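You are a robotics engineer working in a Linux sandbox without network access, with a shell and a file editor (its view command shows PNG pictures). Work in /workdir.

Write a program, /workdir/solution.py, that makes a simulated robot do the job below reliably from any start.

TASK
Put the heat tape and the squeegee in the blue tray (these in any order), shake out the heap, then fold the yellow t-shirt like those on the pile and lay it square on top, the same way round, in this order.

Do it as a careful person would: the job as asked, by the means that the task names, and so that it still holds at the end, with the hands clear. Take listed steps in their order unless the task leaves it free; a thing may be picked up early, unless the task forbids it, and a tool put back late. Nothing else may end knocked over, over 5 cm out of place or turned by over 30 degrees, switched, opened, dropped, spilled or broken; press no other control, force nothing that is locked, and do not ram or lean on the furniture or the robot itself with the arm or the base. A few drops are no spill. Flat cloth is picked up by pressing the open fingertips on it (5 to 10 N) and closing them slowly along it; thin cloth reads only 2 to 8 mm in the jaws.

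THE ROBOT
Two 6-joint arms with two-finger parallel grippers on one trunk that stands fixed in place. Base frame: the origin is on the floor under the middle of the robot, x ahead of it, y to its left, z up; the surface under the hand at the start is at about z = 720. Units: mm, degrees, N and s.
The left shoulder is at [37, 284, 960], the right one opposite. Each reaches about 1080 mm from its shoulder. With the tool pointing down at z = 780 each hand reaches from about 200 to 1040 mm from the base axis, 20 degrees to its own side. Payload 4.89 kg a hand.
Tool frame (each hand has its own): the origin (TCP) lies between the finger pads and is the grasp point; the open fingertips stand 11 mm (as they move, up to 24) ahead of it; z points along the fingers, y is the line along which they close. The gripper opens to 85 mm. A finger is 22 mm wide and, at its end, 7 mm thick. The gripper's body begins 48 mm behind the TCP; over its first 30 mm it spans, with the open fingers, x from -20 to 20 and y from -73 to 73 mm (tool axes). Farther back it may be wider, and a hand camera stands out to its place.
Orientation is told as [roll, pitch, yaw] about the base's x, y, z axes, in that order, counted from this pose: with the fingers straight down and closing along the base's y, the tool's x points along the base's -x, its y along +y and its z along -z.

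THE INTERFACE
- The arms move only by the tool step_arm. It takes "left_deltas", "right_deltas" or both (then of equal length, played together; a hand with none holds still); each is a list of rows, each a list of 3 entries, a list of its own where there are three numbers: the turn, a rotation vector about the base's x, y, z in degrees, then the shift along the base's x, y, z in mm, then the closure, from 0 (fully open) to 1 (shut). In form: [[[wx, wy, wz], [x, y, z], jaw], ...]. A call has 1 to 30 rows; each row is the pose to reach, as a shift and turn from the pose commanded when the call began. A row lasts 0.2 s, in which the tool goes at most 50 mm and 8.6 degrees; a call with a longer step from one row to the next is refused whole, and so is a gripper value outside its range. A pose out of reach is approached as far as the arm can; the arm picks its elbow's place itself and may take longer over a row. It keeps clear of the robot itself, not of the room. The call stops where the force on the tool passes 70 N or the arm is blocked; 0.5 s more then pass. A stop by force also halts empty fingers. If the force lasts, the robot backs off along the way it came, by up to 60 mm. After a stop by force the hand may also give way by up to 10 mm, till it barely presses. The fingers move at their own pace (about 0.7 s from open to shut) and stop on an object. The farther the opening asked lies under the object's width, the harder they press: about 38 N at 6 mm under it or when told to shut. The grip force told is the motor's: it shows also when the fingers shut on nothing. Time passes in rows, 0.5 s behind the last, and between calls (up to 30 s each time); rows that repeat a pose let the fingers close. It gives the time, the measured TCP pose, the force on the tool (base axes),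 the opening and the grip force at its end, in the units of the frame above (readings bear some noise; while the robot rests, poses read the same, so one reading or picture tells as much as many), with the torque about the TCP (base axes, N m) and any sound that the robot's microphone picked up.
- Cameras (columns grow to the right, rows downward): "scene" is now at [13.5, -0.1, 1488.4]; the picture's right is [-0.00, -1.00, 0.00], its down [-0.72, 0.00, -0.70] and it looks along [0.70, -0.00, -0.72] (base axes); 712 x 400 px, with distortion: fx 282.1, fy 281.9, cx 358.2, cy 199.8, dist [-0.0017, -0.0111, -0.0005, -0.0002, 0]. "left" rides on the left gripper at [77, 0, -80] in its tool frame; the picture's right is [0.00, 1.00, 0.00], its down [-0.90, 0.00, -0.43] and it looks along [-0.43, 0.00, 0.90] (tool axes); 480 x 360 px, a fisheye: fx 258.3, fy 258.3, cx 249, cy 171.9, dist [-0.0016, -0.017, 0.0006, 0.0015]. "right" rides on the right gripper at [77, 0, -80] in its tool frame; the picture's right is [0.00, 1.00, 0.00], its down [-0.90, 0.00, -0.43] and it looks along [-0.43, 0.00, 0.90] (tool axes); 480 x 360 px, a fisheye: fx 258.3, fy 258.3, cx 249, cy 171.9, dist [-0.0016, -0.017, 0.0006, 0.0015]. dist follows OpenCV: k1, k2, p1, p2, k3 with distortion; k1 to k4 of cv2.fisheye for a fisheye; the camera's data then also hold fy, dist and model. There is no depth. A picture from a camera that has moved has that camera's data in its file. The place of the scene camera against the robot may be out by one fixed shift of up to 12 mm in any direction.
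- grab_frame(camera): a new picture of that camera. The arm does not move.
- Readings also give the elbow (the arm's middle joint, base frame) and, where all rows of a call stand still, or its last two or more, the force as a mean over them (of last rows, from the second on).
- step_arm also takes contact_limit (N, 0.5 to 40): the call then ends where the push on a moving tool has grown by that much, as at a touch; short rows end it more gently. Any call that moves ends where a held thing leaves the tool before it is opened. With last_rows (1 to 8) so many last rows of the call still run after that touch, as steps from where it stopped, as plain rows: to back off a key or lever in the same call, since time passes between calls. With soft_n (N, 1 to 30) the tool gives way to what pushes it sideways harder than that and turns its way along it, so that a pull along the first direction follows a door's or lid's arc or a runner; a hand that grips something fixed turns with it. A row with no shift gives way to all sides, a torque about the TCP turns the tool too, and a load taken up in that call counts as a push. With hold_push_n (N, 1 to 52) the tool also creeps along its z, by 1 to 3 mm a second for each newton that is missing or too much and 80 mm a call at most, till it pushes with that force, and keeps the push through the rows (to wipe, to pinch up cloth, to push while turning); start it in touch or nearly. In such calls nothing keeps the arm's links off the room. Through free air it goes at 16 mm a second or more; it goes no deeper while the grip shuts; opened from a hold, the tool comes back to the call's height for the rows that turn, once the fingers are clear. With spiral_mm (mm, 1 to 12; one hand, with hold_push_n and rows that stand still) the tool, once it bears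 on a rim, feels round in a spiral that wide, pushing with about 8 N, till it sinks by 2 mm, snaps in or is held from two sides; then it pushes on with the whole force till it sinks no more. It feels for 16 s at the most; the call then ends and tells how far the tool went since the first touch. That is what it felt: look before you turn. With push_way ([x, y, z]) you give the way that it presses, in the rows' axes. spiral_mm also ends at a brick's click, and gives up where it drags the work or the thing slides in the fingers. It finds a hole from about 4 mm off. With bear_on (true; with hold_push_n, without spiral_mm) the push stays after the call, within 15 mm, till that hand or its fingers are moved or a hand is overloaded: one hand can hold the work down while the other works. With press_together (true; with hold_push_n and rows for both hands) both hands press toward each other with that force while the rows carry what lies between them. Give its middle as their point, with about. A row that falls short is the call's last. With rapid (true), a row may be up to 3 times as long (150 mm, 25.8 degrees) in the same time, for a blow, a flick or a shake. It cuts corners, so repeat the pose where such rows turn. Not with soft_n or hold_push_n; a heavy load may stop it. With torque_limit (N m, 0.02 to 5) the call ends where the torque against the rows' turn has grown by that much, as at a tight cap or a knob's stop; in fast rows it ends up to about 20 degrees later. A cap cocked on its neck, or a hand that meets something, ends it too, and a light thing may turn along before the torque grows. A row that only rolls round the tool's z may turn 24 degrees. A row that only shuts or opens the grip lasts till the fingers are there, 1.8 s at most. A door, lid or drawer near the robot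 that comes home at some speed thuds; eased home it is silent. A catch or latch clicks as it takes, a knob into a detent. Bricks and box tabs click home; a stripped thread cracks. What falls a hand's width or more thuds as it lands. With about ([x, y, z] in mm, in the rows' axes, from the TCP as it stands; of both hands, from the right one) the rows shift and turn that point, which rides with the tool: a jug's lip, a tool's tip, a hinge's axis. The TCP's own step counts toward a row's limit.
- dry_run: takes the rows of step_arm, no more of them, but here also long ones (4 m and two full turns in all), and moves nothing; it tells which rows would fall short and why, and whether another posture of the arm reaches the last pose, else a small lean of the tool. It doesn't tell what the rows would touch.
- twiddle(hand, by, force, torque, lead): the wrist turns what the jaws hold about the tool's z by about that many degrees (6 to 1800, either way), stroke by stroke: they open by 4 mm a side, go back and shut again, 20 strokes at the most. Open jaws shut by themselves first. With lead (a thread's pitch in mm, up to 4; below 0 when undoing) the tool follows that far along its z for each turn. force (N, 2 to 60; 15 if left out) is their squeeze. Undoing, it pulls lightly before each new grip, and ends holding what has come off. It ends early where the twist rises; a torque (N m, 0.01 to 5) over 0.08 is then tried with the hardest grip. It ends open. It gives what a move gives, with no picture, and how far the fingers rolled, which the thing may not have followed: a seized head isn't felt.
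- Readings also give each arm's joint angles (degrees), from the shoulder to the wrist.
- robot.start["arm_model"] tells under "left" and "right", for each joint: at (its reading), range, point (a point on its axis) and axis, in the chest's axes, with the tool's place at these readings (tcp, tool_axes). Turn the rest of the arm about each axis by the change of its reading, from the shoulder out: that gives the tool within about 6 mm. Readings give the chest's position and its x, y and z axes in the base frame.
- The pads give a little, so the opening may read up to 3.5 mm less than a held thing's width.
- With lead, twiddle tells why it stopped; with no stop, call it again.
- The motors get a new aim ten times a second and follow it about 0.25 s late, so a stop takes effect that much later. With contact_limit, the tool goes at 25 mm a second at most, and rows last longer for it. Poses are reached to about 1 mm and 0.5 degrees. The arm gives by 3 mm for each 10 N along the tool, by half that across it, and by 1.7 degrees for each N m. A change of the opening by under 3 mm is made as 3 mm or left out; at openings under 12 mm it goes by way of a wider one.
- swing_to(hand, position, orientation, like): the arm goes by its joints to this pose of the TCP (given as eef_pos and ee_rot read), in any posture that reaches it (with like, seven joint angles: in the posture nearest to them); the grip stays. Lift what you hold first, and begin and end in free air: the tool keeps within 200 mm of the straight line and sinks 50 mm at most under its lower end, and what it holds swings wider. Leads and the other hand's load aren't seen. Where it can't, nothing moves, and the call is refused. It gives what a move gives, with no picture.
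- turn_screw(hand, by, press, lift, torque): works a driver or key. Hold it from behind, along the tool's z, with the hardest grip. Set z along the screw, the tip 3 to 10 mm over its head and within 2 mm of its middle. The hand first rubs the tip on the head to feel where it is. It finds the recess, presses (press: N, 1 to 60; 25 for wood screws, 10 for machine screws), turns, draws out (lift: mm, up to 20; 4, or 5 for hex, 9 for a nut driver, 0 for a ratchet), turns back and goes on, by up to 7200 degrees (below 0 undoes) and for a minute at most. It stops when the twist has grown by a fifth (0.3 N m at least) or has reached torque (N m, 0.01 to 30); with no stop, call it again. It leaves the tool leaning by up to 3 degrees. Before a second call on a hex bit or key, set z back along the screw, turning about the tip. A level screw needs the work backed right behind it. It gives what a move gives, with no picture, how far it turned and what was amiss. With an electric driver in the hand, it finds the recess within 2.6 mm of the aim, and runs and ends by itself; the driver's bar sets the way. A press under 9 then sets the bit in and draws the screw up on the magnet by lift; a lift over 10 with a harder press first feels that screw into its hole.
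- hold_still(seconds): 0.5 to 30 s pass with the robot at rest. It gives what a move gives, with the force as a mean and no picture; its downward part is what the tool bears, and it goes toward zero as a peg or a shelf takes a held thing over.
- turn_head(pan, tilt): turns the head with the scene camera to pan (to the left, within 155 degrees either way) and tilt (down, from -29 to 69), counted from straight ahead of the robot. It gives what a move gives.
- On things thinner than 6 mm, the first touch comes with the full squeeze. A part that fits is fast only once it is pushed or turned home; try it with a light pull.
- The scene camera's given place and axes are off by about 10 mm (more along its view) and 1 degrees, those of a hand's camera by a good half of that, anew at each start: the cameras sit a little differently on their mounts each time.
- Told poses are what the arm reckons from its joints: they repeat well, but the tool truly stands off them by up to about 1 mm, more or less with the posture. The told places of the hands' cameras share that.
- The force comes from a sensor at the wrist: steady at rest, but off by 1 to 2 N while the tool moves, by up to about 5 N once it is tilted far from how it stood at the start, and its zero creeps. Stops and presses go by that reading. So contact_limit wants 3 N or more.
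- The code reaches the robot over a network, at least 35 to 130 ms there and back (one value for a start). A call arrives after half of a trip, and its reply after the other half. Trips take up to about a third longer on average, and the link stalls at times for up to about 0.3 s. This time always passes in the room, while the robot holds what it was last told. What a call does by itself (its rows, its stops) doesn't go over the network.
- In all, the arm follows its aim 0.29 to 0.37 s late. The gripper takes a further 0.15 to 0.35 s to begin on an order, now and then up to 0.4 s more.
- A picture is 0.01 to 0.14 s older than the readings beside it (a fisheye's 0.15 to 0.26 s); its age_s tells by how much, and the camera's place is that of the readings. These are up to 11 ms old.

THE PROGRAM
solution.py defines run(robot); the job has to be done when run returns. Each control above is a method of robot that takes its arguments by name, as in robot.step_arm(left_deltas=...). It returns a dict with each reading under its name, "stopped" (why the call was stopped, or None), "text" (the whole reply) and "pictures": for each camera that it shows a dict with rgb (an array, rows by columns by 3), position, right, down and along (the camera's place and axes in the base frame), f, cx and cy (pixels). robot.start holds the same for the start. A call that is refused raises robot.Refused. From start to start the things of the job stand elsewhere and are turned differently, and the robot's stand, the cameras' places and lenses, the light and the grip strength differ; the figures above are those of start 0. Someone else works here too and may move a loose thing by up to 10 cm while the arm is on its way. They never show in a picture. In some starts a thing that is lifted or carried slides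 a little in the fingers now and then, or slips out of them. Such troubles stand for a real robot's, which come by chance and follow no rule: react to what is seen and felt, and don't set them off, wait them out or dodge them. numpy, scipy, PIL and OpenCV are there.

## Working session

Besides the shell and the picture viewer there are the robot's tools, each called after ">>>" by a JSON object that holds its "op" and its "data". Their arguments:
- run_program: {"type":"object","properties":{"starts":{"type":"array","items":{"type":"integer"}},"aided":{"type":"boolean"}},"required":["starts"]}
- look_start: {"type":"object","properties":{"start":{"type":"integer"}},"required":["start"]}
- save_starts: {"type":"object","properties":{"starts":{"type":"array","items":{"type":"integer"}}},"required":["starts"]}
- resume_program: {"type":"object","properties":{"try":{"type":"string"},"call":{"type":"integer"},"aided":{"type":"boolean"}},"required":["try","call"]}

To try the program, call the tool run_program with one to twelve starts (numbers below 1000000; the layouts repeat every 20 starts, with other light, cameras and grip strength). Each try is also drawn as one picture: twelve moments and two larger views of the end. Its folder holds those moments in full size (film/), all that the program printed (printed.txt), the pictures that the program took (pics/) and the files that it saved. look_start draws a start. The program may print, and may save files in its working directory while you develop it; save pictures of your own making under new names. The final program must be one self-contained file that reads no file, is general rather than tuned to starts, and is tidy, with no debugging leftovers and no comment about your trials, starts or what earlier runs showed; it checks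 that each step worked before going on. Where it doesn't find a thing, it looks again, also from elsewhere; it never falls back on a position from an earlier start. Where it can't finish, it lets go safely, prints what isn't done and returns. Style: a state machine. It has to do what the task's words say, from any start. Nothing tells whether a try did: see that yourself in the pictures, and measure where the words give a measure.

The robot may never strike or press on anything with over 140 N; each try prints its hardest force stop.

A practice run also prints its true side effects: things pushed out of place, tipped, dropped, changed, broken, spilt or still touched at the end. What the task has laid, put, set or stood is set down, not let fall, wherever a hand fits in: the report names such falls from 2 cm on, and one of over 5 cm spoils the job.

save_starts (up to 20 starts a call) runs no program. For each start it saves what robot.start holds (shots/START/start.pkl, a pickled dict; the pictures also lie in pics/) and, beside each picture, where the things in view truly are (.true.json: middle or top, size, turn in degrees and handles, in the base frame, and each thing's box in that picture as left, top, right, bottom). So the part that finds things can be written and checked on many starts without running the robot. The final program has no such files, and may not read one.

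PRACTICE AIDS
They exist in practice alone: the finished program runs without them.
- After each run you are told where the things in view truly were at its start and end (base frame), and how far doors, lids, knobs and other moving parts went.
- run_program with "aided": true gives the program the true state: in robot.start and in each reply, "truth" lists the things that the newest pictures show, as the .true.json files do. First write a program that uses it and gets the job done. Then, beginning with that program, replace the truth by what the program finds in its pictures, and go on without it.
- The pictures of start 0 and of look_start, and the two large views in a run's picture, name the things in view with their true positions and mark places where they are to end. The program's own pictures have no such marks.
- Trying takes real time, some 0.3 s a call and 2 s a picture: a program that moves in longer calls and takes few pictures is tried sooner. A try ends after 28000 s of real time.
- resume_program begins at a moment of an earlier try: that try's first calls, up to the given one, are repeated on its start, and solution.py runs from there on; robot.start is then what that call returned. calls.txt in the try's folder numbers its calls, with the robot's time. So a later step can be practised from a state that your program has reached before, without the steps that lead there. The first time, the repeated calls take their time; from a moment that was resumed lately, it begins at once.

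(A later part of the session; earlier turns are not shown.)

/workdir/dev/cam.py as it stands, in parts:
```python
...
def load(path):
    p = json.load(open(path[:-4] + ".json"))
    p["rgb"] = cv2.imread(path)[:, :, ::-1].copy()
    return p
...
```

View /workdir/tmp/a.png

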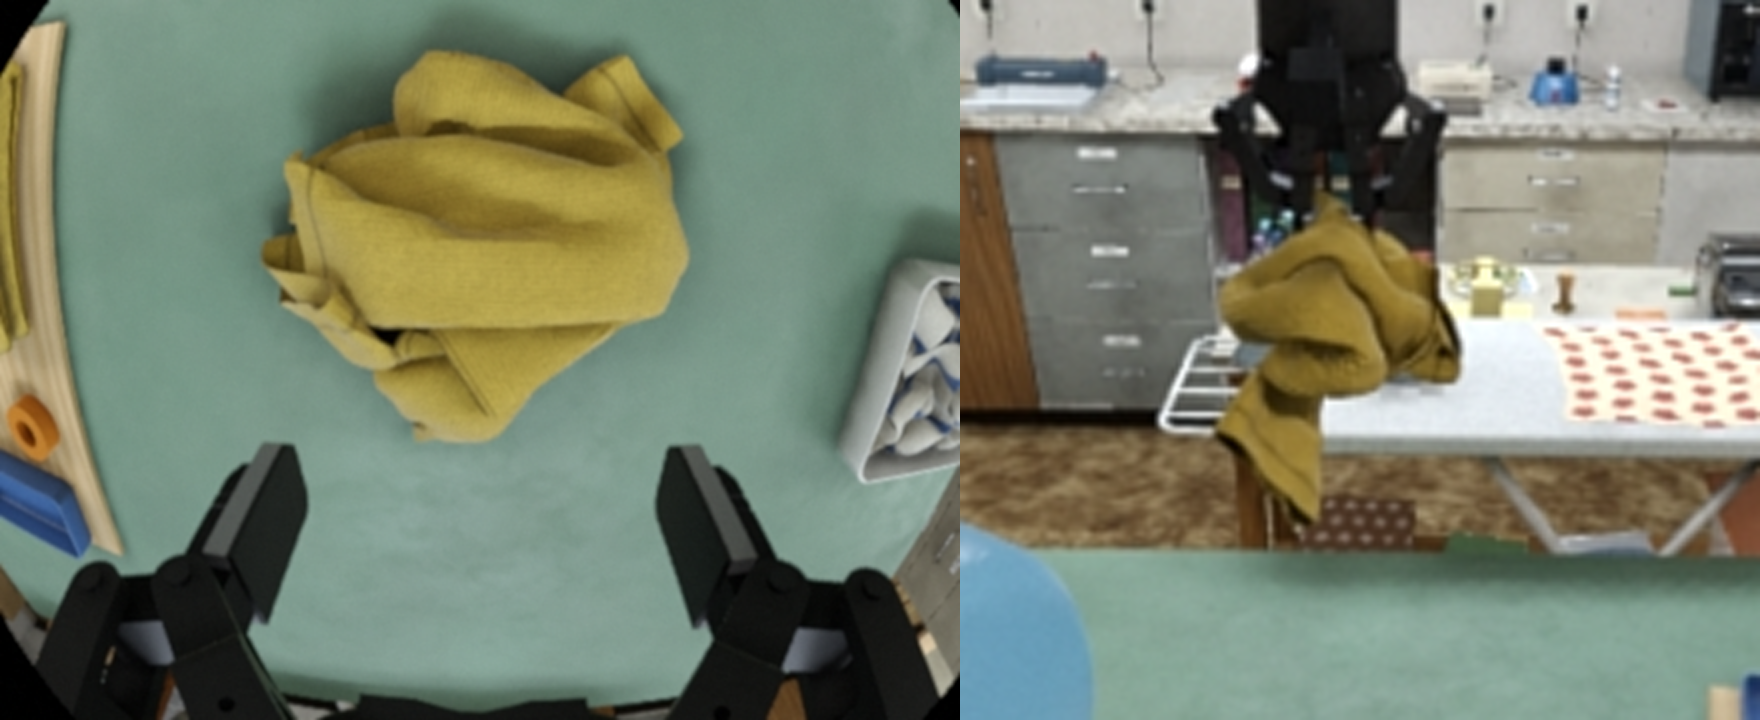

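```bash
cd /workdir; ls runs/003_start1/pics | grep png | tr '\n' ' '; python3 -c "
import cv2,numpy as np,glob
o=[]
for s in [0,1,5,6]:
    a=cv2.imread(sorted(glob.glob(f'runs/003_start{s}/pics/*_scene.png'))[-1])[:330,200:440]; b=cv2.imread(sorted(glob.glob(f'runs/003_start{s}/pics/*_right.png'))[-1])
    a=cv2.resize(a,(349,480),interpolation=cv2.INTER_CUBIC)
    o.append(np.vstack([cv2.copyMakeBorder(a,0,0,0,11,0),cv2.rotate(b,cv2.ROTATE_90_COUNTERCLOCKWISE)]))
cv2.imwrite('tmp/a.png',np.hstack(o))"
```

```text
000_left.png 000_right.png 000_scene.png 002_left.png 006_left.png 010_scene.png 011_right.png 013_scene.png 014_right.png 015_left.png 
```

View /workdir/tmp/a.png

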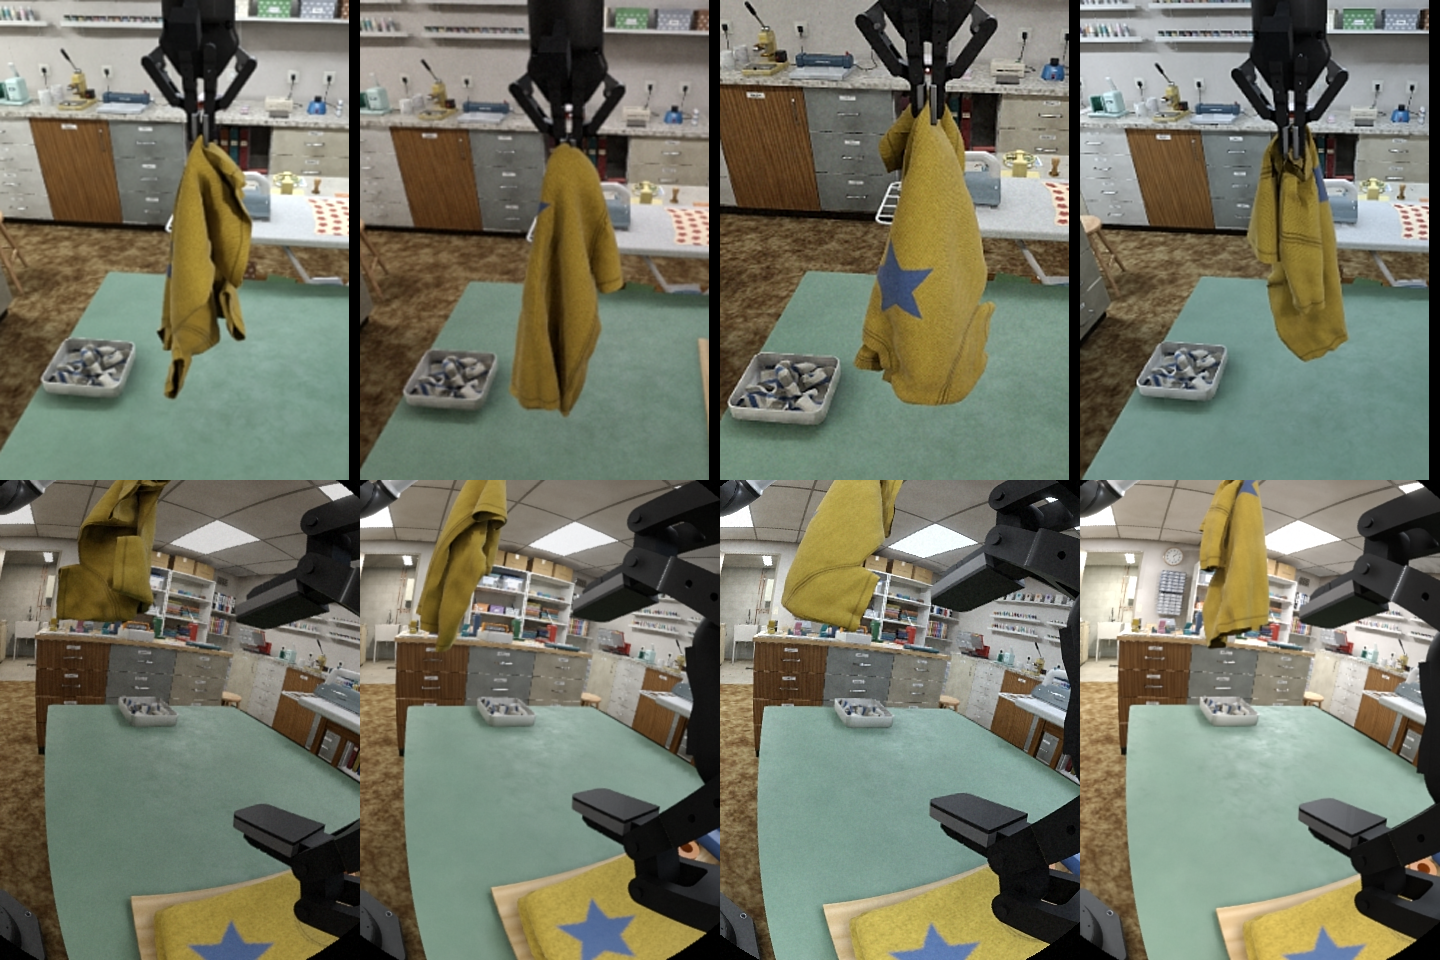

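```bash
cd /workdir; cat > dev/base1.py <<'EOF'
import time, json, pickle
import numpy as np, cv2
from scipy.spatial.transform import Rotation as Rot, Slerp
HANDS = ("left", "right")
TABLE = 720.0
_log = open("log.txt", "w")
def log(*a):
    _log.write(" ".join(str(np.round(x, 1).tolist()) if isinstance(x, (np.ndarray, float)) else str(x) for x in a) + "\n"); _log.flush()
def rpy(r=0, p=0, y=0): return Rot.from_euler("xyz", [r, p, y], degrees=True)
def unit(v): v = np.asarray(v, float); return v/np.linalg.norm(v)
def tip_reach(w): return 11 + 0.93*(np.sqrt(57.15**2 - (w/2-4.9)**2) - 43.0)
def project(pic, P):
    d = np.asarray(P, float) - np.asarray(pic["position"], float)
    x, y, z = (d @ np.asarray(pic[k], float) for k in ("right", "down", "along"))
    k = pic["dist"]
    if pic["model"] == "fisheye":
        r = np.maximum(np.hypot(x, y), 1e-9)
        t = np.arctan2(r, z)
        s = t * (1 + k[0]*t**2 + k[1]*t**4 + k[2]*t**6 + k[3]*t**8) / r
        u, v = x*s, y*s
        bad = t > 1.25
    else:
        bad = z < 1
        z = np.maximum(z, 1)
        a, b = x/z, y/z
        r2 = a*a + b*b
        bad = bad | (r2 > 3)
        s = 1 + k[0]*r2 + k[1]*r2**2 + k[4]*r2**3
        u = a*s + 2*k[2]*a*b + k[3]*(r2 + 2*a*a)
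        v = b*s + k[2]*(r2 + 2*b*b) + 2*k[3]*a*b
    uv = np.stack([pic["f"]*u + pic["cx"], pic["fy"]*v + pic["cy"]], -1)
    uv[bad] = -1e4
    return uv
X1, Y1, RES = 1150.0, 600.0, 2.0
def ortho(pic, z):
    X, Y = np.meshgrid(np.arange(X1, 300, -RES), np.arange(Y1, -600, -RES), indexing="ij")
    uv = project(pic, np.stack([X, Y, np.full_like(X, z)], -1)).astype(np.float32)
    return cv2.remap(pic["rgb"], uv[..., 0], uv[..., 1], cv2.INTER_LINEAR)
def cloth_points(pic, z=725):
    im = ortho(pic, z); hsv = cv2.cvtColor(im, cv2.COLOR_RGB2HSV)
    m = ((hsv[..., 0] > 17) & (hsv[..., 0] < 35) & (hsv[..., 1] > 125) & (hsv[..., 2] > 50)).astype(np.uint8)
    m[:, int((Y1+235)/RES):] = 0; m[int((X1-385)/RES):] = 0
    m = cv2.morphologyEx(m, cv2.MORPH_CLOSE, np.ones((3, 3)))
    n, lab, st, _ = cv2.connectedComponentsWithStats(m)
    r, c = np.nonzero(lab == 1 + np.argmax(st[1:, 4]))
    return np.stack([X1 - r*RES, Y1 - c*RES], 1)
class Rig:
    def __init__(s, robot):
        s.robot = robot; s.last = robot.start; s.cmd = {}
        s.w = {h: (85.0 if robot.start[h+"_gripper_width"] > 30 else 0.0) for h in HANDS}
        for h in HANDS: s.sync(h)
        s.truth = robot.start.get("truth"); s.n = 0
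    def sync(s, h): s.cmd[h] = (np.array(s.last[h+"_eef_pos"], float), rpy(*s.last[h+"_ee_rot"]))
    def pos(s, h): return s.cmd[h][0].copy()
    def rot(s, h): return s.cmd[h][1]
    def play(s, rows, **kw):
        n = len(next(iter(rows.values())))
        for i in range(0, n, 30):
            args = {}
            for h, R in rows.items():
                p0, r0 = s.cmd[h]
                args[h+"_deltas"] = [[(r*r0.inv()).as_rotvec(degrees=True).tolist(), (p-p0).tolist(), float(np.clip(1-w/85, 0, 1))] for p, r, w in R[i:i+30]]
            t = time.time(); t0 = s.last["time_s"]
            L = s.last = s.robot.step_arm(**args, **kw); s.n += 1
            for h, R in rows.items():
                p, r, w = R[i:i+30][-1]
                s.cmd[h] = (p, r); s.w[h] = w
                if L["stopped"] or "hold_push_n" in kw or np.linalg.norm(p - L[h+"_eef_pos"]) > 12:
                    log("  resync", h, p, L[h+"_eef_pos"]); s.sync(h)
            log("#%d t=%.1f dt=%.1f rows=%d real=%.0f" % (s.n, L["time_s"], L["time_s"]-t0, len(R[i:i+30]), time.time()-t), *[(h[0], L[h+"_eef_pos"], L[h+"_force"], L[h+"_gripper_width"]) for h in rows], L["stopped"] or "")
            if L["stopped"]: return False
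        return True
    def plan(s, legs):
        """legs: list of dicts hand->(pos, rot, width) with optional speed / rows."""
        hands = [h for h in HANDS if any(h in g for g in legs)]
        cur = {h: (s.pos(h), s.rot(h), s.w[h]) for h in hands}
        rows = {h: [] for h in hands}
        for g in legs:
            goal = {}; n = g.get("rows", 1)
            for h in hands:
                p, r, w = (list(g.get(h, ())) + [None]*3)[:3]
                p0, r0, w0 = cur[h]
                goal[h] = (p0 if p is None else np.array(p, float), r0 if r is None else r, w0 if w is None else w)
                n = max(n, int(np.ceil(np.linalg.norm(goal[h][0]-p0)/(0.2*g.get("speed", 240)))), int(np.ceil(np.degrees((goal[h][1]*r0.inv()).magnitude())/g.get("turn", 8.4))))
            for h in hands:
                (p0, r0, w0), (p, r, w) = cur[h], goal[h]
                dv = (r*r0.inv()).as_rotvec()
                for i in range(1, n+1):
                    f = i/n
                    rows[h].append((p0+(p-p0)*f, Rot.from_rotvec(dv*f)*r0, w0+(w-w0)*f if g.get("ramp") else w))
            cur = goal
        return rows
    def go(s, *legs, **kw): return s.play(s.plan(legs), **kw)
    def look(s, cam, tag=""):
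        r = s.last = s.robot.grab_frame(camera=cam); s.n += 1
        log("#%d look" % s.n, cam, tag)
        for t in r.get("truth") or []:
            if t["name"] == "yellow t-shirt":
                s.shirt = t; log("   truth", np.array(t["own_corners"]).astype(int), np.array(t["neck"]).astype(int), "open", "%.2f" % t["lies_open"], "top", t["top_z"])
        return r["pictures"][cam]
    def pinch(s, spec, w=45, press=0.5):
        """spec: hand->(xy, yaw)."""
        s.go({h: ([*xy, 790], rpy(0, 0, yaw), w) for h, (xy, yaw) in spec.items()},
             {h: ([*xy, TABLE+tip_reach(w)+8],) for h, (xy, yaw) in spec.items()},
             {**{h: ([*xy, TABLE+tip_reach(w)-press],) for h, (xy, yaw) in spec.items()}, "rows": 2})
        s.go({**{h: ([*xy, TABLE+tip_reach(4)-press], None, 0) for h, (xy, yaw) in spec.items()}, "rows": 5, "ramp": True},
             {**{h: ([*xy, TABLE+tip_reach(4)-press+1],) for h, (xy, yaw) in spec.items()}, "rows": 4},
             {**{h: ([*xy, 800],) for h, (xy, yaw) in spec.items()}, "speed": 150})
def wrap(a, c=0, m=180): return (a - c + m/2) % m - m/2 + c
def heading(v): return np.degrees(np.arctan2(v[1], v[0]))
STARTS = {560.7: 0, 675.9: 1, 598.0: 2, 656.1: 3, 593.6: 4, 664.6: 5, 685.7: 6, 619.3: 7, 544.5: 8, 591.7: 9, 614.4: 10, 616.4: 11, 652.0: 12, 645.2: 13, 561.6: 14, 674.5: 15, 535.8: 17, 600.4: 18, 641.5: 19}
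EOF
cat > dev/exp2.py <<'EOF'
PARK = {"left": ([450, 450, 1050], rpy()), "right": ([450, -450, 1050], rpy())}
def view(A, tag):
    A.go({"left": ([640, 50, 1150], rpy(0, 15, 0), 85)})
    A.look("scene", tag)
    return A.look("left", tag)
def hang_and_lay(A, length):
    top = TABLE + length + 40
    A.go({"left": ([540, 60, top], rpy())}, {"rows": 3})
    A.look("scene", "hang")
    A.go({"left": ([500, 60, top-30],)}, {"left": ([800, 60, 800],), "speed": 200}, {"left": ([min(480+length, 880), 60, 760],), "speed": 200},
         {"left": (None, None, 50), "rows": 3}, {"left": ([800, 60, 900],)})
def tail(P):
    k = P[np.argmin(P[:, 0])]
    near = P[np.linalg.norm(P-k, axis=1) < 45]
    d = unit(near.mean(0)-k)
    return k + d*22, wrap(heading(d))
def run(robot):
    A = Rig(robot)
    sid = STARTS.get(robot.start["left_eef_pos"][0], -1)
    T = [t for t in robot.start["truth"] if t["name"] == "yellow t-shirt"][0]
    c = np.array(T["centre"])
    robot.turn_head(pan=0, tilt=42); A.n += 1
    A.go({"right": PARK["right"], "left": ([c[0], c[1], 900], rpy(), 45)})
    if sid in (1, 6, 7, 8):
        k = np.array(min(T["corners"], key=lambda q: q[2])); d = unit((c-k)[:2])
        A.pinch({"left": (k[:2]+d*18, wrap(heading(d)))})
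        hang_and_lay(A, 400)
        view(A, "laid")
        oc = np.array(A.shirt["own_corners"])[:2, :2]
        i = int(np.argmin(oc[:, 0]))
        cen = np.array(A.shirt["centre"])[:2]
        d = unit(cen-oc[i])
        side = 1 if oc[i][1] > oc[1-i][1] else -1
        h = "left" if side > 0 else "right"
        if h == "right": A.go({"left": PARK["left"]})
        A.pinch({h: (oc[i]+d*20, wrap(heading(d)))})
        A.go({h: ([480, oc[1-i][1]+side*220, 780],)})
        A.look("scene", "one corner")
        oc = np.array(A.shirt["own_corners"])[:2, :2]; cen = np.array(A.shirt["centre"])[:2]; d = unit(cen-oc[1-i])
        g = "right" if side > 0 else "left"
        A.pinch({g: (oc[1-i]+d*20, wrap(heading(d)))})
        A.go({"left": ([520, 160, 1220], rpy()), "right": ([520, -60, 1220], rpy())})
        for k in range(9):
            f = A.last["right_force"][1] - A.last["left_force"][1]
            if f > 5: break
            A.go({"left": (A.pos("left")+[0, 6, 0],), "right": (A.pos("right")+[0, -6, 0],), "rows": 2})
        A.look("scene", "hang2")
        yl, yr = A.pos("left")[1]-3, A.pos("right")[1]+3
        both = lambda x, z, w=None: {"left": ([x, yl, z], None, w), "right": ([x, yr, z], None, w)}
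        A.go(both(450, 1130), {**both(760, 800), "speed": 200}, {**both(830, 750), "speed": 150}, {**both(830, 750, 50), "rows": 3}, both(830, 850))
        A.go({"right": PARK["right"]})
        view(A, "flat")
    else:
        A.go({"left": ([c[0], c[1], T["top_z"]-15],)}, {"left": ([c[0], c[1], T["top_z"]-14], None, 0), "rows": 6}, {"left": ([c[0], c[1], 900],)})
        for length in (380, 540, 540):
            hang_and_lay(A, length)
            P = cloth_points(view(A, "laid"))
            if length == 540 and A.last["time_s"] > 70: break
            xy, yaw = tail(P); log("tail", xy, yaw)
            A.pinch({"left": (xy, yaw)})
EOF
cat dev/base1.py dev/exp2.py > solution.py
```

```text
(no output)
```

>>> {"op": "run_program", "data": {"starts": [1,6,7,8,0,2,5,10], "aided": true}}

```text
start 1: the program crashed; ended at 15 s after 6 calls; force stops 0; side effects: tee is still touched; picture: runs/004_start1/film.png
truly, at the start (base frame, mm): heat tape middle [777.0, -285.0, 739.0], turned -94.0 degrees; tee tray top [873.0, -351.0, 733.0], turned -94.0 degrees; squeegee middle [770.0, -395.0, 740.0], turned -94.0 degrees; yellow t-shirt middle [635.0, 52.0, 748.0], its own corners (two of the hem, then the upper outer ends) [[596.0, 105.0, 722.0], [565.0, 18.0, 722.0], [573.0, -22.0, 721.0], [650.0, 144.0, 721.0]], the middle of its top edge [701.0, -25.0, 722.0], 20% lying open; folded yellow t-shirt middle [596.0, -337.0, 760.0], turned -92.0 degrees; folded yellow t-shirt middle [595.0, -336.0, 739.0], turned -95.0 degrees; shirt board middle [694.0, -340.0, 724.0], turned -94.0 degrees; napkin middle [701.0, 403.0, 738.0], its own corners [[625.0, 484.0, 725.0], [630.0, 325.0, 724.0], [775.0, 314.0, 734.0], [774.0, 483.0, 725.0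]], 36% lying open; white bin middle [702.0, 405.0, 740.0], turned -90.0 degrees; blue tray middle [873.0, -351.0, 744.0], turned -94.0 degrees
truly, at the end (base frame, mm): heat tape middle [777.0, -285.0, 739.0], turned -94.0 degrees; tee tray top [873.0, -351.0, 733.0], turned -94.0 degrees; squeegee middle [770.0, -395.0, 740.0], turned -94.0 degrees; yellow t-shirt middle [507.0, 65.0, 967.0], its own corners (two of the hem, then the upper outer ends) [[522.0, 48.0, 731.0], [484.0, 77.0, 780.0], [502.0, 16.0, 991.0], [554.0, 6.0, 917.0]], the middle of its top edge [533.0, 60.0, 1133.0], 10% lying open; folded yellow t-shirt middle [596.0, -337.0, 760.0], turned -92.0 degrees; folded yellow t-shirt middle [595.0, -336.0, 739.0], turned -95.0 degrees; shirt board middle [694.0, -340.0, 724.0], turned -94.0 degrees
Traceback (most recent call last):
  File "solution.py", line 138, in run
    hang_and_lay(A, 400)
    ~~~~~~~~~~~~^^^^^^^^
  File "solution.py", line 121, in hang_and_lay
    A.go({"left": ([500, 60, top-30],)}, {"left": ([800, 60, 800],), "speed": 200}, {"left": ([min(480+length, 880), 60, 760],), "speed": 200},
    ~~~~^^^^^^^^^^^^^^^^^^^^^^^^^^^^^^^^^^^^^^^^^^^^^^^^^^^^^^^^^^^^^^^^^^^^^^^^^^^^^^^^^^^^^^^^^^^^^^^^^^^^^^^^^^^^^^^^^^^^^^^^^^^^^^^^^^^^^^^
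  File "solution.py", line 93, in go
    def go(s, *legs, **kw): return s.play(s.plan(legs), **kw)
                                   ~~~~~~^^^^^^^^^^^^^^^^^^^^
  File "solution.py", line 63, in play
    t = time.time(); t0 = s.last["time_s"]
                          ~~~~~~^^^^^^^^^^
KeyError: 'time_s'

start 6: the program crashed; ended at 19 s after 6 calls; force stops 0; side effects: tee is still touched; picture: runs/004_start6/film.png
truly, at the start (base frame, mm): heat tape middle [766.0, -332.0, 739.0], turned -97.0 degrees; tee tray top [858.0, -403.0, 733.0], turned -97.0 degrees; squeegee middle [752.0, -441.0, 740.0], turned -97.0 degrees; yellow t-shirt middle [647.0, 35.0, 748.0], its own corners (two of the hem, then the upper outer ends) [[696.0, -8.0, 722.0], [708.0, 83.0, 722.0], [692.0, 120.0, 721.0], [652.0, -58.0, 721.0]], the middle of its top edge [566.0, 97.0, 722.0], 20% lying open; folded yellow t-shirt middle [582.0, -372.0, 760.0], turned -96.0 degrees; shirt board middle [679.0, -381.0, 724.0], turned -97.0 degrees; napkin middle [701.0, 403.0, 738.0], its own corners [[625.0, 484.0, 725.0], [630.0, 325.0, 724.0], [775.0, 314.0, 734.0], [774.0, 483.0, 725.0]], 36% lying open; folded yellow t-shirt middle [581.0, -374.0, 739.0], turned -98.0 degrees; white bin middle [702.0, 405.0, 740.0], turned -90.0 degrees; blue tray middle [858.0, -403.0, 744.0], turned -97.0 degrees
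truly, at the end (base frame, mm): heat tape middle [766.0, -332.0, 739.0], turned -97.0 degrees; tee tray top [858.0, -403.0, 733.0], turned -97.0 degrees; squeegee middle [752.0, -441.0, 740.0], turned -97.0 degrees; yellow t-shirt middle [571.0, 55.0, 964.0], its own corners (two of the hem, then the upper outer ends) [[558.0, 60.0, 729.0], [592.0, 33.0, 778.0], [548.0, 109.0, 993.0], [509.0, 69.0, 903.0]], the middle of its top edge [548.0, 61.0, 1132.0], 10% lying open; folded yellow t-shirt middle [582.0, -372.0, 760.0], turned -96.0 degrees; folded yellow t-shirt middle [581.0, -374.0, 739.0], turned -98.0 degrees; shirt board middle [679.0, -381.0, 724.0], turned -97.0 degrees
Traceback (most recent call last):
  File "solution.py", line 138, in run
    hang_and_lay(A, 400)
    ~~~~~~~~~~~~^^^^^^^^
  File "solution.py", line 121, in hang_and_lay
    A.go({"left": ([500, 60, top-30],)}, {"left": ([800, 60, 800],), "speed": 200}, {"left": ([min(480+length, 880), 60, 760],), "speed": 200},
    ~~~~^^^^^^^^^^^^^^^^^^^^^^^^^^^^^^^^^^^^^^^^^^^^^^^^^^^^^^^^^^^^^^^^^^^^^^^^^^^^^^^^^^^^^^^^^^^^^^^^^^^^^^^^^^^^^^^^^^^^^^^^^^^^^^^^^^^^^^^
  File "solution.py", line 93, in go
    def go(s, *legs, **kw): return s.play(s.plan(legs), **kw)
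                                   ~~~~~~^^^^^^^^^^^^^^^^^^^^
  File "solution.py", line 63, in play
    t = time.time(); t0 = s.last["time_s"]
                          ~~~~~~^^^^^^^^^^
KeyError: 'time_s'

start 7: the program crashed; ended at 13 s after 6 calls; force stops 0; side effects: tee is still touched; picture: runs/004_start7/film.png
truly, at the start (base frame, mm): heat tape middle [786.0, -288.0, 739.0], turned -90.0 degrees; tee tray top [886.0, -348.0, 733.0], turned -90.0 degrees; squeegee middle [786.0, -398.0, 740.0], turned -90.0 degrees; yellow t-shirt middle [647.0, 35.0, 748.0], its own corners (two of the hem, then the upper outer ends) [[696.0, -10.0, 722.0], [708.0, 81.0, 722.0], [693.0, 119.0, 721.0], [650.0, -59.0, 721.0]], the middle of its top edge [567.0, 98.0, 722.0], 20% lying open; folded yellow t-shirt middle [609.0, -351.0, 760.0], turned -89.0 degrees; folded yellow t-shirt middle [608.0, -348.0, 739.0], turned -91.0 degrees; shirt board middle [706.0, -348.0, 724.0], turned -90.0 degrees; napkin middle [702.0, 403.0, 738.0], its own corners [[626.0, 484.0, 725.0], [630.0, 325.0, 724.0], [775.0, 313.0, 734.0], [775.0, 483.0, 725.0]], 36% lying open; blue tray middle [886.0, -348.0, 744.0], turned -90.0 degrees; white bin middle [702.0, 405.0, 740.0], turned -90.0 degrees
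truly, at the end (base frame, mm): heat tape middle [786.0, -288.0, 739.0], turned -90.0 degrees; tee tray top [886.0, -348.0, 733.0], turned -90.0 degrees; squeegee middle [786.0, -398.0, 740.0], turned -90.0 degrees; yellow t-shirt middle [575.0, 56.0, 978.0], its own corners (two of the hem, then the upper outer ends) [[576.0, 61.0, 757.0], [638.0, 53.0, 795.0], [525.0, 86.0, 992.0], [534.0, 38.0, 906.0]], the middle of its top edge [547.0, 60.0, 1134.0], 10% lying open; folded yellow t-shirt middle [609.0, -351.0, 760.0], turned -89.0 degrees; folded yellow t-shirt middle [608.0, -348.0, 739.0], turned -91.0 degrees; shirt board middle [706.0, -348.0, 724.0], turned -90.0 degrees
Traceback (most recent call last):
  File "solution.py", line 138, in run
    hang_and_lay(A, 400)
    ~~~~~~~~~~~~^^^^^^^^
  File "solution.py", line 121, in hang_and_lay
    A.go({"left": ([500, 60, top-30],)}, {"left": ([800, 60, 800],), "speed": 200}, {"left": ([min(480+length, 880), 60, 760],), "speed": 200},
    ~~~~^^^^^^^^^^^^^^^^^^^^^^^^^^^^^^^^^^^^^^^^^^^^^^^^^^^^^^^^^^^^^^^^^^^^^^^^^^^^^^^^^^^^^^^^^^^^^^^^^^^^^^^^^^^^^^^^^^^^^^^^^^^^^^^^^^^^^^^
  File "solution.py", line 93, in go
    def go(s, *legs, **kw): return s.play(s.plan(legs), **kw)
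                                   ~~~~~~^^^^^^^^^^^^^^^^^^^^
  File "solution.py", line 63, in play
    t = time.time(); t0 = s.last["time_s"]
                          ~~~~~~^^^^^^^^^^
KeyError: 'time_s'

start 8: the program crashed; ended at 13 s after 6 calls; force stops 0; side effects: tee is still touched; picture: runs/004_start8/film.png
truly, at the start (base frame, mm): heat tape middle [774.0, -336.0, 739.0], turned -96.0 degrees; tee tray top [867.0, -406.0, 733.0], turned -96.0 degrees; squeegee middle [762.0, -445.0, 740.0], turned -96.0 degrees; yellow t-shirt middle [648.0, 36.0, 748.0], its own corners (two of the hem, then the upper outer ends) [[704.0, 1.0, 722.0], [700.0, 93.0, 722.0], [679.0, 127.0, 721.0], [668.0, -55.0, 721.0]], the middle of its top edge [559.0, 84.0, 722.0], 21% lying open; folded yellow t-shirt middle [591.0, -379.0, 760.0], turned -95.0 degrees; folded yellow t-shirt middle [589.0, -381.0, 739.0], turned -98.0 degrees; shirt board middle [688.0, -387.0, 724.0], turned -96.0 degrees; blue tray middle [867.0, -406.0, 744.0], turned -96.0 degrees
truly, at the end (base frame, mm): heat tape middle [774.0, -336.0, 739.0], turned -96.0 degrees; tee tray top [867.0, -406.0, 733.0], turned -96.0 degrees; squeegee middle [762.0, -445.0, 740.0], turned -96.0 degrees; yellow t-shirt middle [579.0, 52.0, 991.0], its own corners (two of the hem, then the upper outer ends) [[581.0, 51.0, 767.0], [601.0, 21.0, 804.0], [546.0, 86.0, 1001.0], [535.0, 59.0, 921.0]], the middle of its top edge [546.0, 61.0, 1134.0], 10% lying open; folded yellow t-shirt middle [591.0, -379.0, 760.0], turned -95.0 degrees; folded yellow t-shirt middle [589.0, -381.0, 739.0], turned -98.0 degrees; shirt board middle [688.0, -387.0, 724.0], turned -96.0 degrees
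Traceback (most recent call last):
  File "solution.py", line 138, in run
    hang_and_lay(A, 400)
    ~~~~~~~~~~~~^^^^^^^^
  File "solution.py", line 121, in hang_and_lay
    A.go({"left": ([500, 60, top-30],)}, {"left": ([800, 60, 800],), "speed": 200}, {"left": ([min(480+length, 880), 60, 760],), "speed": 200},
    ~~~~^^^^^^^^^^^^^^^^^^^^^^^^^^^^^^^^^^^^^^^^^^^^^^^^^^^^^^^^^^^^^^^^^^^^^^^^^^^^^^^^^^^^^^^^^^^^^^^^^^^^^^^^^^^^^^^^^^^^^^^^^^^^^^^^^^^^^^^
  File "solution.py", line 93, in go
    def go(s, *legs, **kw): return s.play(s.plan(legs), **kw)
                                   ~~~~~~^^^^^^^^^^^^^^^^^^^^
  File "solution.py", line 63, in play
    t = time.time(); t0 = s.last["time_s"]
                          ~~~~~~^^^^^^^^^^
KeyError: 'time_s'

start 0: the program crashed; ended at 14 s after 5 calls; force stops 0; side effects: tee is still touched; picture: runs/004_start0/film.png
truly, at the start (base frame, mm): heat tape middle [756.0, -330.0, 739.0], turned -102.0 degrees; tee tray top [842.0, -410.0, 733.0], turned -102.0 degrees; squeegee middle [734.0, -438.0, 740.0], turned -102.0 degrees; yellow t-shirt middle [630.0, 46.0, 748.0], its own corners (two of the hem, then the upper outer ends) [[565.0, 59.0, 722.0], [601.0, -25.0, 722.0], [634.0, -50.0, 721.0], [579.0, 125.0, 721.0]], the middle of its top edge [731.0, 33.0, 722.0], 20% lying open; folded yellow t-shirt middle [570.0, -355.0, 760.0], turned -101.0 degrees; folded yellow t-shirt middle [568.0, -356.0, 739.0], turned -103.0 degrees; shirt board middle [666.0, -373.0, 724.0], turned -102.0 degrees; napkin middle [701.0, 403.0, 738.0], its own corners [[625.0, 484.0, 725.0], [630.0, 325.0, 724.0], [775.0, 314.0, 734.0], [774.0, 483.0, 725.0]], 36% lying open; white bin middle [702.0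, 405.0, 740.0], turned -90.0 degrees; blue tray middle [842.0, -410.0, 744.0], turned -102.0 degrees
truly, at the end (base frame, mm): heat tape middle [756.0, -330.0, 739.0], turned -102.0 degrees; tee tray top [842.0, -410.0, 733.0], turned -102.0 degrees; squeegee middle [734.0, -438.0, 740.0], turned -102.0 degrees; yellow t-shirt middle [529.0, 64.0, 952.0], its own corners (two of the hem, then the upper outer ends) [[474.0, 14.0, 943.0], [527.0, 30.0, 1016.0], [576.0, -34.0, 881.0], [446.0, 126.0, 782.0]], the middle of its top edge [540.0, 106.0, 793.0], 12% lying open; folded yellow t-shirt middle [570.0, -355.0, 760.0], turned -101.0 degrees; folded yellow t-shirt middle [568.0, -356.0, 739.0], turned -103.0 degrees; shirt board middle [666.0, -373.0, 724.0], turned -102.0 degrees
Traceback (most recent call last):
  File "solution.py", line 167, in run
    hang_and_lay(A, length)
    ~~~~~~~~~~~~^^^^^^^^^^^
  File "solution.py", line 121, in hang_and_lay
    A.go({"left": ([500, 60, top-30],)}, {"left": ([800, 60, 800],), "speed": 200}, {"left": ([min(480+length, 880), 60, 760],), "speed": 200},
    ~~~~^^^^^^^^^^^^^^^^^^^^^^^^^^^^^^^^^^^^^^^^^^^^^^^^^^^^^^^^^^^^^^^^^^^^^^^^^^^^^^^^^^^^^^^^^^^^^^^^^^^^^^^^^^^^^^^^^^^^^^^^^^^^^^^^^^^^^^^
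  File "solution.py", line 93, in go
    def go(s, *legs, **kw): return s.play(s.plan(legs), **kw)
                                   ~~~~~~^^^^^^^^^^^^^^^^^^^^
  File "solution.py", line 63, in play
    t = time.time(); t0 = s.last["time_s"]
                          ~~~~~~^^^^^^^^^^
KeyError: 'time_s'

start 2: the program crashed; ended at 11 s after 5 calls; force stops 0; side effects: tee is still touched; picture: runs/004_start2/film.png
truly, at the start (base frame, mm): heat tape middle [747.0, -279.0, 739.0], turned -90.0 degrees; tee tray top [847.0, -340.0, 733.0], turned -90.0 degrees; squeegee middle [747.0, -389.0, 740.0], turned -90.0 degrees; yellow t-shirt middle [641.0, 54.0, 748.0], its own corners (two of the hem, then the upper outer ends) [[642.0, 119.0, 722.0], [566.0, 68.0, 722.0], [548.0, 32.0, 721.0], [709.0, 118.0, 721.0]], the middle of its top edge [647.0, -48.0, 722.0], 20% lying open; folded yellow t-shirt middle [570.0, -341.0, 760.0], turned -89.0 degrees; folded yellow t-shirt middle [568.0, -338.0, 739.0], turned -92.0 degrees; shirt board middle [667.0, -339.0, 724.0], turned -90.0 degrees; napkin middle [702.0, 403.0, 738.0], its own corners [[626.0, 484.0, 725.0], [630.0, 325.0, 724.0], [775.0, 313.0, 734.0], [775.0, 483.0, 725.0]], 36% lying open; white bin middle [702.0, 405.0, 740.0], turned -90.0 degrees; blue tray middle [847.0, -340.0, 744.0], turned -90.0 degrees
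truly, at the end (base frame, mm): heat tape middle [747.0, -279.0, 739.0], turned -90.0 degrees; tee tray top [847.0, -340.0, 733.0], turned -90.0 degrees; squeegee middle [747.0, -389.0, 740.0], turned -90.0 degrees; yellow t-shirt middle [550.0, 61.0, 971.0], its own corners (two of the hem, then the upper outer ends) [[477.0, 92.0, 953.0], [485.0, 37.0, 1053.0], [472.0, 27.0, 892.0], [534.0, 144.0, 789.0]], the middle of its top edge [629.0, 7.0, 826.0], 14% lying open; folded yellow t-shirt middle [570.0, -341.0, 760.0], turned -89.0 degrees; folded yellow t-shirt middle [568.0, -338.0, 739.0], turned -92.0 degrees; shirt board middle [667.0, -339.0, 724.0], turned -90.0 degrees
Traceback (most recent call last):
  File "solution.py", line 167, in run
    hang_and_lay(A, length)
    ~~~~~~~~~~~~^^^^^^^^^^^
  File "solution.py", line 121, in hang_and_lay
    A.go({"left": ([500, 60, top-30],)}, {"left": ([800, 60, 800],), "speed": 200}, {"left": ([min(480+length, 880), 60, 760],), "speed": 200},
    ~~~~^^^^^^^^^^^^^^^^^^^^^^^^^^^^^^^^^^^^^^^^^^^^^^^^^^^^^^^^^^^^^^^^^^^^^^^^^^^^^^^^^^^^^^^^^^^^^^^^^^^^^^^^^^^^^^^^^^^^^^^^^^^^^^^^^^^^^^^
  File "solution.py", line 93, in go
    def go(s, *legs, **kw): return s.play(s.plan(legs), **kw)
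                                   ~~~~~~^^^^^^^^^^^^^^^^^^^^
  File "solution.py", line 63, in play
    t = time.time(); t0 = s.last["time_s"]
                          ~~~~~~^^^^^^^^^^
KeyError: 'time_s'

start 5: the program crashed; ended at 14 s after 5 calls; force stops 0; side effects: tee is still touched; picture: runs/004_start5/film.png
truly, at the start (base frame, mm): heat tape middle [747.0, -296.0, 739.0], turned -93.0 degrees; tee tray top [843.0, -361.0, 733.0], turned -93.0 degrees; squeegee middle [740.0, -405.0, 740.0], turned -93.0 degrees; yellow t-shirt middle [642.0, 32.0, 748.0], its own corners (two of the hem, then the upper outer ends) [[660.0, -31.0, 722.0], [718.0, 39.0, 722.0], [726.0, 79.0, 721.0], [595.0, -49.0, 721.0]], the middle of its top edge [607.0, 128.0, 722.0], 20% lying open; napkin middle [702.0, 403.0, 738.0], its own corners [[626.0, 484.0, 725.0], [630.0, 325.0, 724.0], [775.0, 313.0, 734.0], [775.0, 483.0, 725.0]], 36% lying open; folded yellow t-shirt middle [566.0, -348.0, 760.0], turned -92.0 degrees; white bin middle [702.0, 405.0, 740.0], turned -90.0 degrees; folded yellow t-shirt middle [564.0, -347.0, 739.0], turned -95.0 degrees; shirt board middle [663.0, -351.0, 724.0], turned -93.0 degrees; blue tray middle [843.0, -361.0, 744.0], turned -93.0 degrees
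truly, at the end (base frame, mm): heat tape middle [747.0, -296.0, 739.0], turned -93.0 degrees; tee tray top [843.0, -361.0, 733.0], turned -93.0 degrees; squeegee middle [740.0, -405.0, 740.0], turned -93.0 degrees; yellow t-shirt middle [529.0, 59.0, 968.0], its own corners (two of the hem, then the upper outer ends) [[621.0, 59.0, 957.0], [605.0, 94.0, 1060.0], [540.0, 118.0, 893.0], [580.0, -19.0, 779.0]], the middle of its top edge [420.0, 122.0, 830.0], 14% lying open; folded yellow t-shirt middle [566.0, -348.0, 760.0], turned -92.0 degrees; folded yellow t-shirt middle [564.0, -347.0, 739.0], turned -95.0 degrees; shirt board middle [663.0, -351.0, 724.0], turned -93.0 degrees
Traceback (most recent call last):
  File "solution.py", line 167, in run
    hang_and_lay(A, length)
    ~~~~~~~~~~~~^^^^^^^^^^^
  File "solution.py", line 121, in hang_and_lay
    A.go({"left": ([500, 60, top-30],)}, {"left": ([800, 60, 800],), "speed": 200}, {"left": ([min(480+length, 880), 60, 760],), "speed": 200},
    ~~~~^^^^^^^^^^^^^^^^^^^^^^^^^^^^^^^^^^^^^^^^^^^^^^^^^^^^^^^^^^^^^^^^^^^^^^^^^^^^^^^^^^^^^^^^^^^^^^^^^^^^^^^^^^^^^^^^^^^^^^^^^^^^^^^^^^^^^^^
  File "solution.py", line 93, in go
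    def go(s, *legs, **kw): return s.play(s.plan(legs), **kw)
                                   ~~~~~~^^^^^^^^^^^^^^^^^^^^
  File "solution.py", line 63, in play
    t = time.time(); t0 = s.last["time_s"]
                          ~~~~~~^^^^^^^^^^
KeyError: 'time_s'

start 10: the program crashed; ended at 14 s after 5 calls; force stops 0; side effects: tee is still touched; picture: runs/004_start10/film.png
truly, at the start (base frame, mm): heat tape middle [773.0, -282.0, 739.0], turned -94.0 degrees; tee tray top [869.0, -348.0, 733.0], turned -94.0 degrees; squeegee middle [766.0, -391.0, 740.0], turned -94.0 degrees; yellow t-shirt middle [632.0, 36.0, 748.0], its own corners (two of the hem, then the upper outer ends) [[587.0, -12.0, 722.0], [678.0, -26.0, 722.0], [715.0, -12.0, 721.0], [539.0, 34.0, 721.0]], the middle of its top edge [696.0, 115.0, 722.0], 20% lying open; folded yellow t-shirt middle [592.0, -333.0, 760.0], turned -93.0 degrees; folded yellow t-shirt middle [591.0, -332.0, 739.0], turned -95.0 degrees; napkin middle [702.0, 403.0, 738.0], its own corners [[626.0, 484.0, 725.0], [630.0, 325.0, 724.0], [775.0, 313.0, 734.0], [775.0, 483.0, 725.0]], 36% lying open; white bin middle [702.0, 405.0, 740.0], turned -90.0 degrees; shirt board middle [689.0, -336.0, 724.0], turned -94.0 degrees; blue tray middle [869.0, -348.0, 744.0], turned -94.0 degrees
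truly, at the end (base frame, mm): heat tape middle [773.0, -282.0, 739.0], turned -94.0 degrees; tee tray top [869.0, -348.0, 733.0], turned -94.0 degrees; squeegee middle [766.0, -391.0, 740.0], turned -94.0 degrees; yellow t-shirt middle [536.0, 55.0, 957.0], its own corners (two of the hem, then the upper outer ends) [[563.0, 11.0, 932.0], [590.0, 48.0, 1028.0], [631.0, 33.0, 899.0], [486.0, -26.0, 773.0]], the middle of its top edge [520.0, 139.0, 803.0], 13% lying open; folded yellow t-shirt middle [592.0, -333.0, 760.0], turned -93.0 degrees; folded yellow t-shirt middle [591.0, -332.0, 739.0], turned -95.0 degrees; shirt board middle [689.0, -336.0, 724.0], turned -94.0 degrees
Traceback (most recent call last):
  File "solution.py", line 167, in run
    hang_and_lay(A, length)
    ~~~~~~~~~~~~^^^^^^^^^^^
  File "solution.py", line 121, in hang_and_lay
    A.go({"left": ([500, 60, top-30],)}, {"left": ([800, 60, 800],), "speed": 200}, {"left": ([min(480+length, 880), 60, 760],), "speed": 200},
    ~~~~^^^^^^^^^^^^^^^^^^^^^^^^^^^^^^^^^^^^^^^^^^^^^^^^^^^^^^^^^^^^^^^^^^^^^^^^^^^^^^^^^^^^^^^^^^^^^^^^^^^^^^^^^^^^^^^^^^^^^^^^^^^^^^^^^^^^^^^
  File "solution.py", line 93, in go
    def go(s, *legs, **kw): return s.play(s.plan(legs), **kw)
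                                   ~~~~~~^^^^^^^^^^^^^^^^^^^^
  File "solution.py", line 63, in play
    t = time.time(); t0 = s.last["time_s"]
                          ~~~~~~^^^^^^^^^^
KeyError: 'time_s'
```

```bash
cd /workdir; ls runs/004_start1; cat runs/004_start1/log.txt | sed 's/, /,/g'
```

```text
calls.txt
film
film.png
log.txt
pics
printed.txt
solution.py
#2 t=4.0 dt=4.0 rows=6 real=4 ('l',[634.9,51.9,900.2],[-0.2,0.0,-0.2],45.1) ('r',[450.3,-449.5,1049.8],[-0.2,0.0,0.2],85.1) 
#3 t=6.9 dt=2.9 rows=11 real=13 ('l',[690.0,-40.2,744.4],[-0.2,1.4,7.2],46.0) 
#4 t=11.4 dt=4.5 rows=11 real=56 ('l',[688.8,-40.5,799.9],[-0.2,-0.2,-0.6],5.5) 
#5 t=14.5 dt=3.1 rows=12 real=36 ('l',[540.1,60.4,1160.2],[0.1,-0.2,-0.6],5.3) 
#6 look scene hang
   truth [[522,48,731],[484,76,780],[502,16,991],[555,6,918]] [533,60,1133] open 0.10 top 1156.0
```

```bash
cd /workdir; sed -i 's/r = s.last = s.robot.grab_frame/r = s.robot.grab_frame/' dev/base1.py
cat > dev/mock.py <<'EOF'
"""Kinematic stand-in for the robot: catches coding errors, over-long rows and unreachable poses."""
import sys, os, pickle, json, runpy, numpy as np
from scipy.spatial.transform import Rotation as Rot
R0 = np.diag([-1.0, 1.0, -1.0])
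def reach_margin(h, p, r):
    sg = 1 if h == "left" else -1
    z = r.apply([0, 0, -1.0]); w = p - 241.7*z - np.array([60, 420*sg, 960])
    d = np.hypot(w[0], w[1])
    if d < 135: return -1, 0
    a = np.arctan2(w[1], w[0]) + sg*np.arcsin(133.3/d)
    u = np.array([np.cos(a), np.sin(a), 0]); n = np.array([-np.sin(a), np.cos(a), 0])
    a5 = np.cross(z, n); s5 = np.linalg.norm(a5); a5 /= max(s5, 1e-6)
    q = w - 99.7*a5
    return 817 - np.hypot(q@u, q[2]), s5
class Refused(Exception): pass
class Mock:
    Refused = Refused
    def __init__(s, sid):
        s.start = pickle.load(open(f"/workdir/shots/{sid}/start.pkl", "rb"))
        s.start["truth"] = json.load(open(f"/workdir/shots/{sid}/pics/000_scene.true.json"))["things"]
        s.p = {h: np.array(s.start[h+"_eef_pos"]) for h in ("left", "right")}
        s.r = {h: Rot.identity() for h in s.p}; s.w = {h: 85.0 for h in s.p}; s.t = 0.0; s.n = 0
    def reply(s):
        d = {k: v for k, v in s.start.items() if k not in ("pictures", "arm_model")}
        d["pictures"] = {}; d["time_s"] = s.t; s.n += 1
        for h in s.p:
            d[h+"_eef_pos"] = s.p[h].round(1).tolist(); d[h+"_ee_rot"] = s.r[h].as_euler("xyz", degrees=True).tolist(); d[h+"_gripper_width"] = max(s.w[h], 4.0)
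        return d
    def step_arm(s, left_deltas=None, right_deltas=None, rapid=False, **kw):
        k = 3 if rapid else 1
        assert not (left_deltas and right_deltas) or len(left_deltas) == len(right_deltas)
        for h, rows in (("left", left_deltas), ("right", right_deltas)):
            if not rows: continue
            assert 1 <= len(rows) <= 30
            lp, lr = np.zeros(3), Rot.identity(); worst = (1e9,)
            for rv, dp, j in rows:
                r = Rot.from_rotvec(rv, degrees=True); step = (r*lr.inv()).as_rotvec(degrees=True)
                z = (r*s.r[h]).apply([0, 0, -1.0]); roll_only = np.linalg.norm(step - z*(step@z)) < 0.05 and np.linalg.norm(np.array(dp)-lp) < 0.05
                assert 0 <= j <= 1 and np.linalg.norm(np.array(dp)-lp) <= 50.01*k and np.linalg.norm(step) <= (24 if roll_only else 8.61*k), (h, rv, dp, lp)
                lp, lr = np.array(dp), r
                m, s5 = reach_margin(h, s.p[h]+lp, r*s.r[h])
                if m < worst[0]: worst = (round(m), (s.p[h]+lp).round())
                if s5 < 0.2: print("call", s.n+1, h, "near wrist singularity", (s.p[h]+lp).round())
            if worst[0] < 3: print("call", s.n+1, h, "out of reach", worst)
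            s.p[h] = s.p[h] + lp; s.r[h] = lr*s.r[h]; s.w[h] = 85*(1-j); n = len(rows)
        s.t += 0.2*n + 0.6
        return s.reply()
    def grab_frame(s, camera): s.n += 1; return {"pictures": {camera: s.start["pictures"][camera]}, "truth": s.start["truth"]}
    def turn_head(s, pan, tilt): return s.reply()
    def hold_still(s, seconds): s.t += seconds; return s.reply()
if __name__ == "__main__":
    os.makedirs("/workdir/tmp/mock", exist_ok=True); os.chdir("/workdir/tmp/mock")
    for sid in sys.argv[1:]:
        m = Mock(int(sid)); runpy.run_path("/workdir/solution.py")["run"](m); print("start", sid, "ok", round(m.t), "s", m.n, "calls")
EOF
sed -i 's/for length in (380, 540, 540):/for i, length in enumerate((380, 540, 540)):/; s/if length == 540 and A.last\["time_s"\] > 70: break/if i == 2: break/' dev/exp2.py
cat dev/base1.py dev/exp2.py > solution.py; python3 dev/mock.py 1 0 6; python3 -c "
import sys; sys.path.insert(0,'dev')
from mock import *
print(reach_margin('left',np.array([640,50,1299.]),Rot.identity()),reach_margin('right',np.array([640,-50,1299.]),Rot.identity()))"
```

```text
start 1 ok 57 s 33 calls
start 0 ok 48 s 25 calls
start 6 ok 57 s 33 calls
(np.float64(-0.37540861910520107), np.float64(1.0)) (np.float64(-0.37540861910520107), np.float64(1.0))
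```

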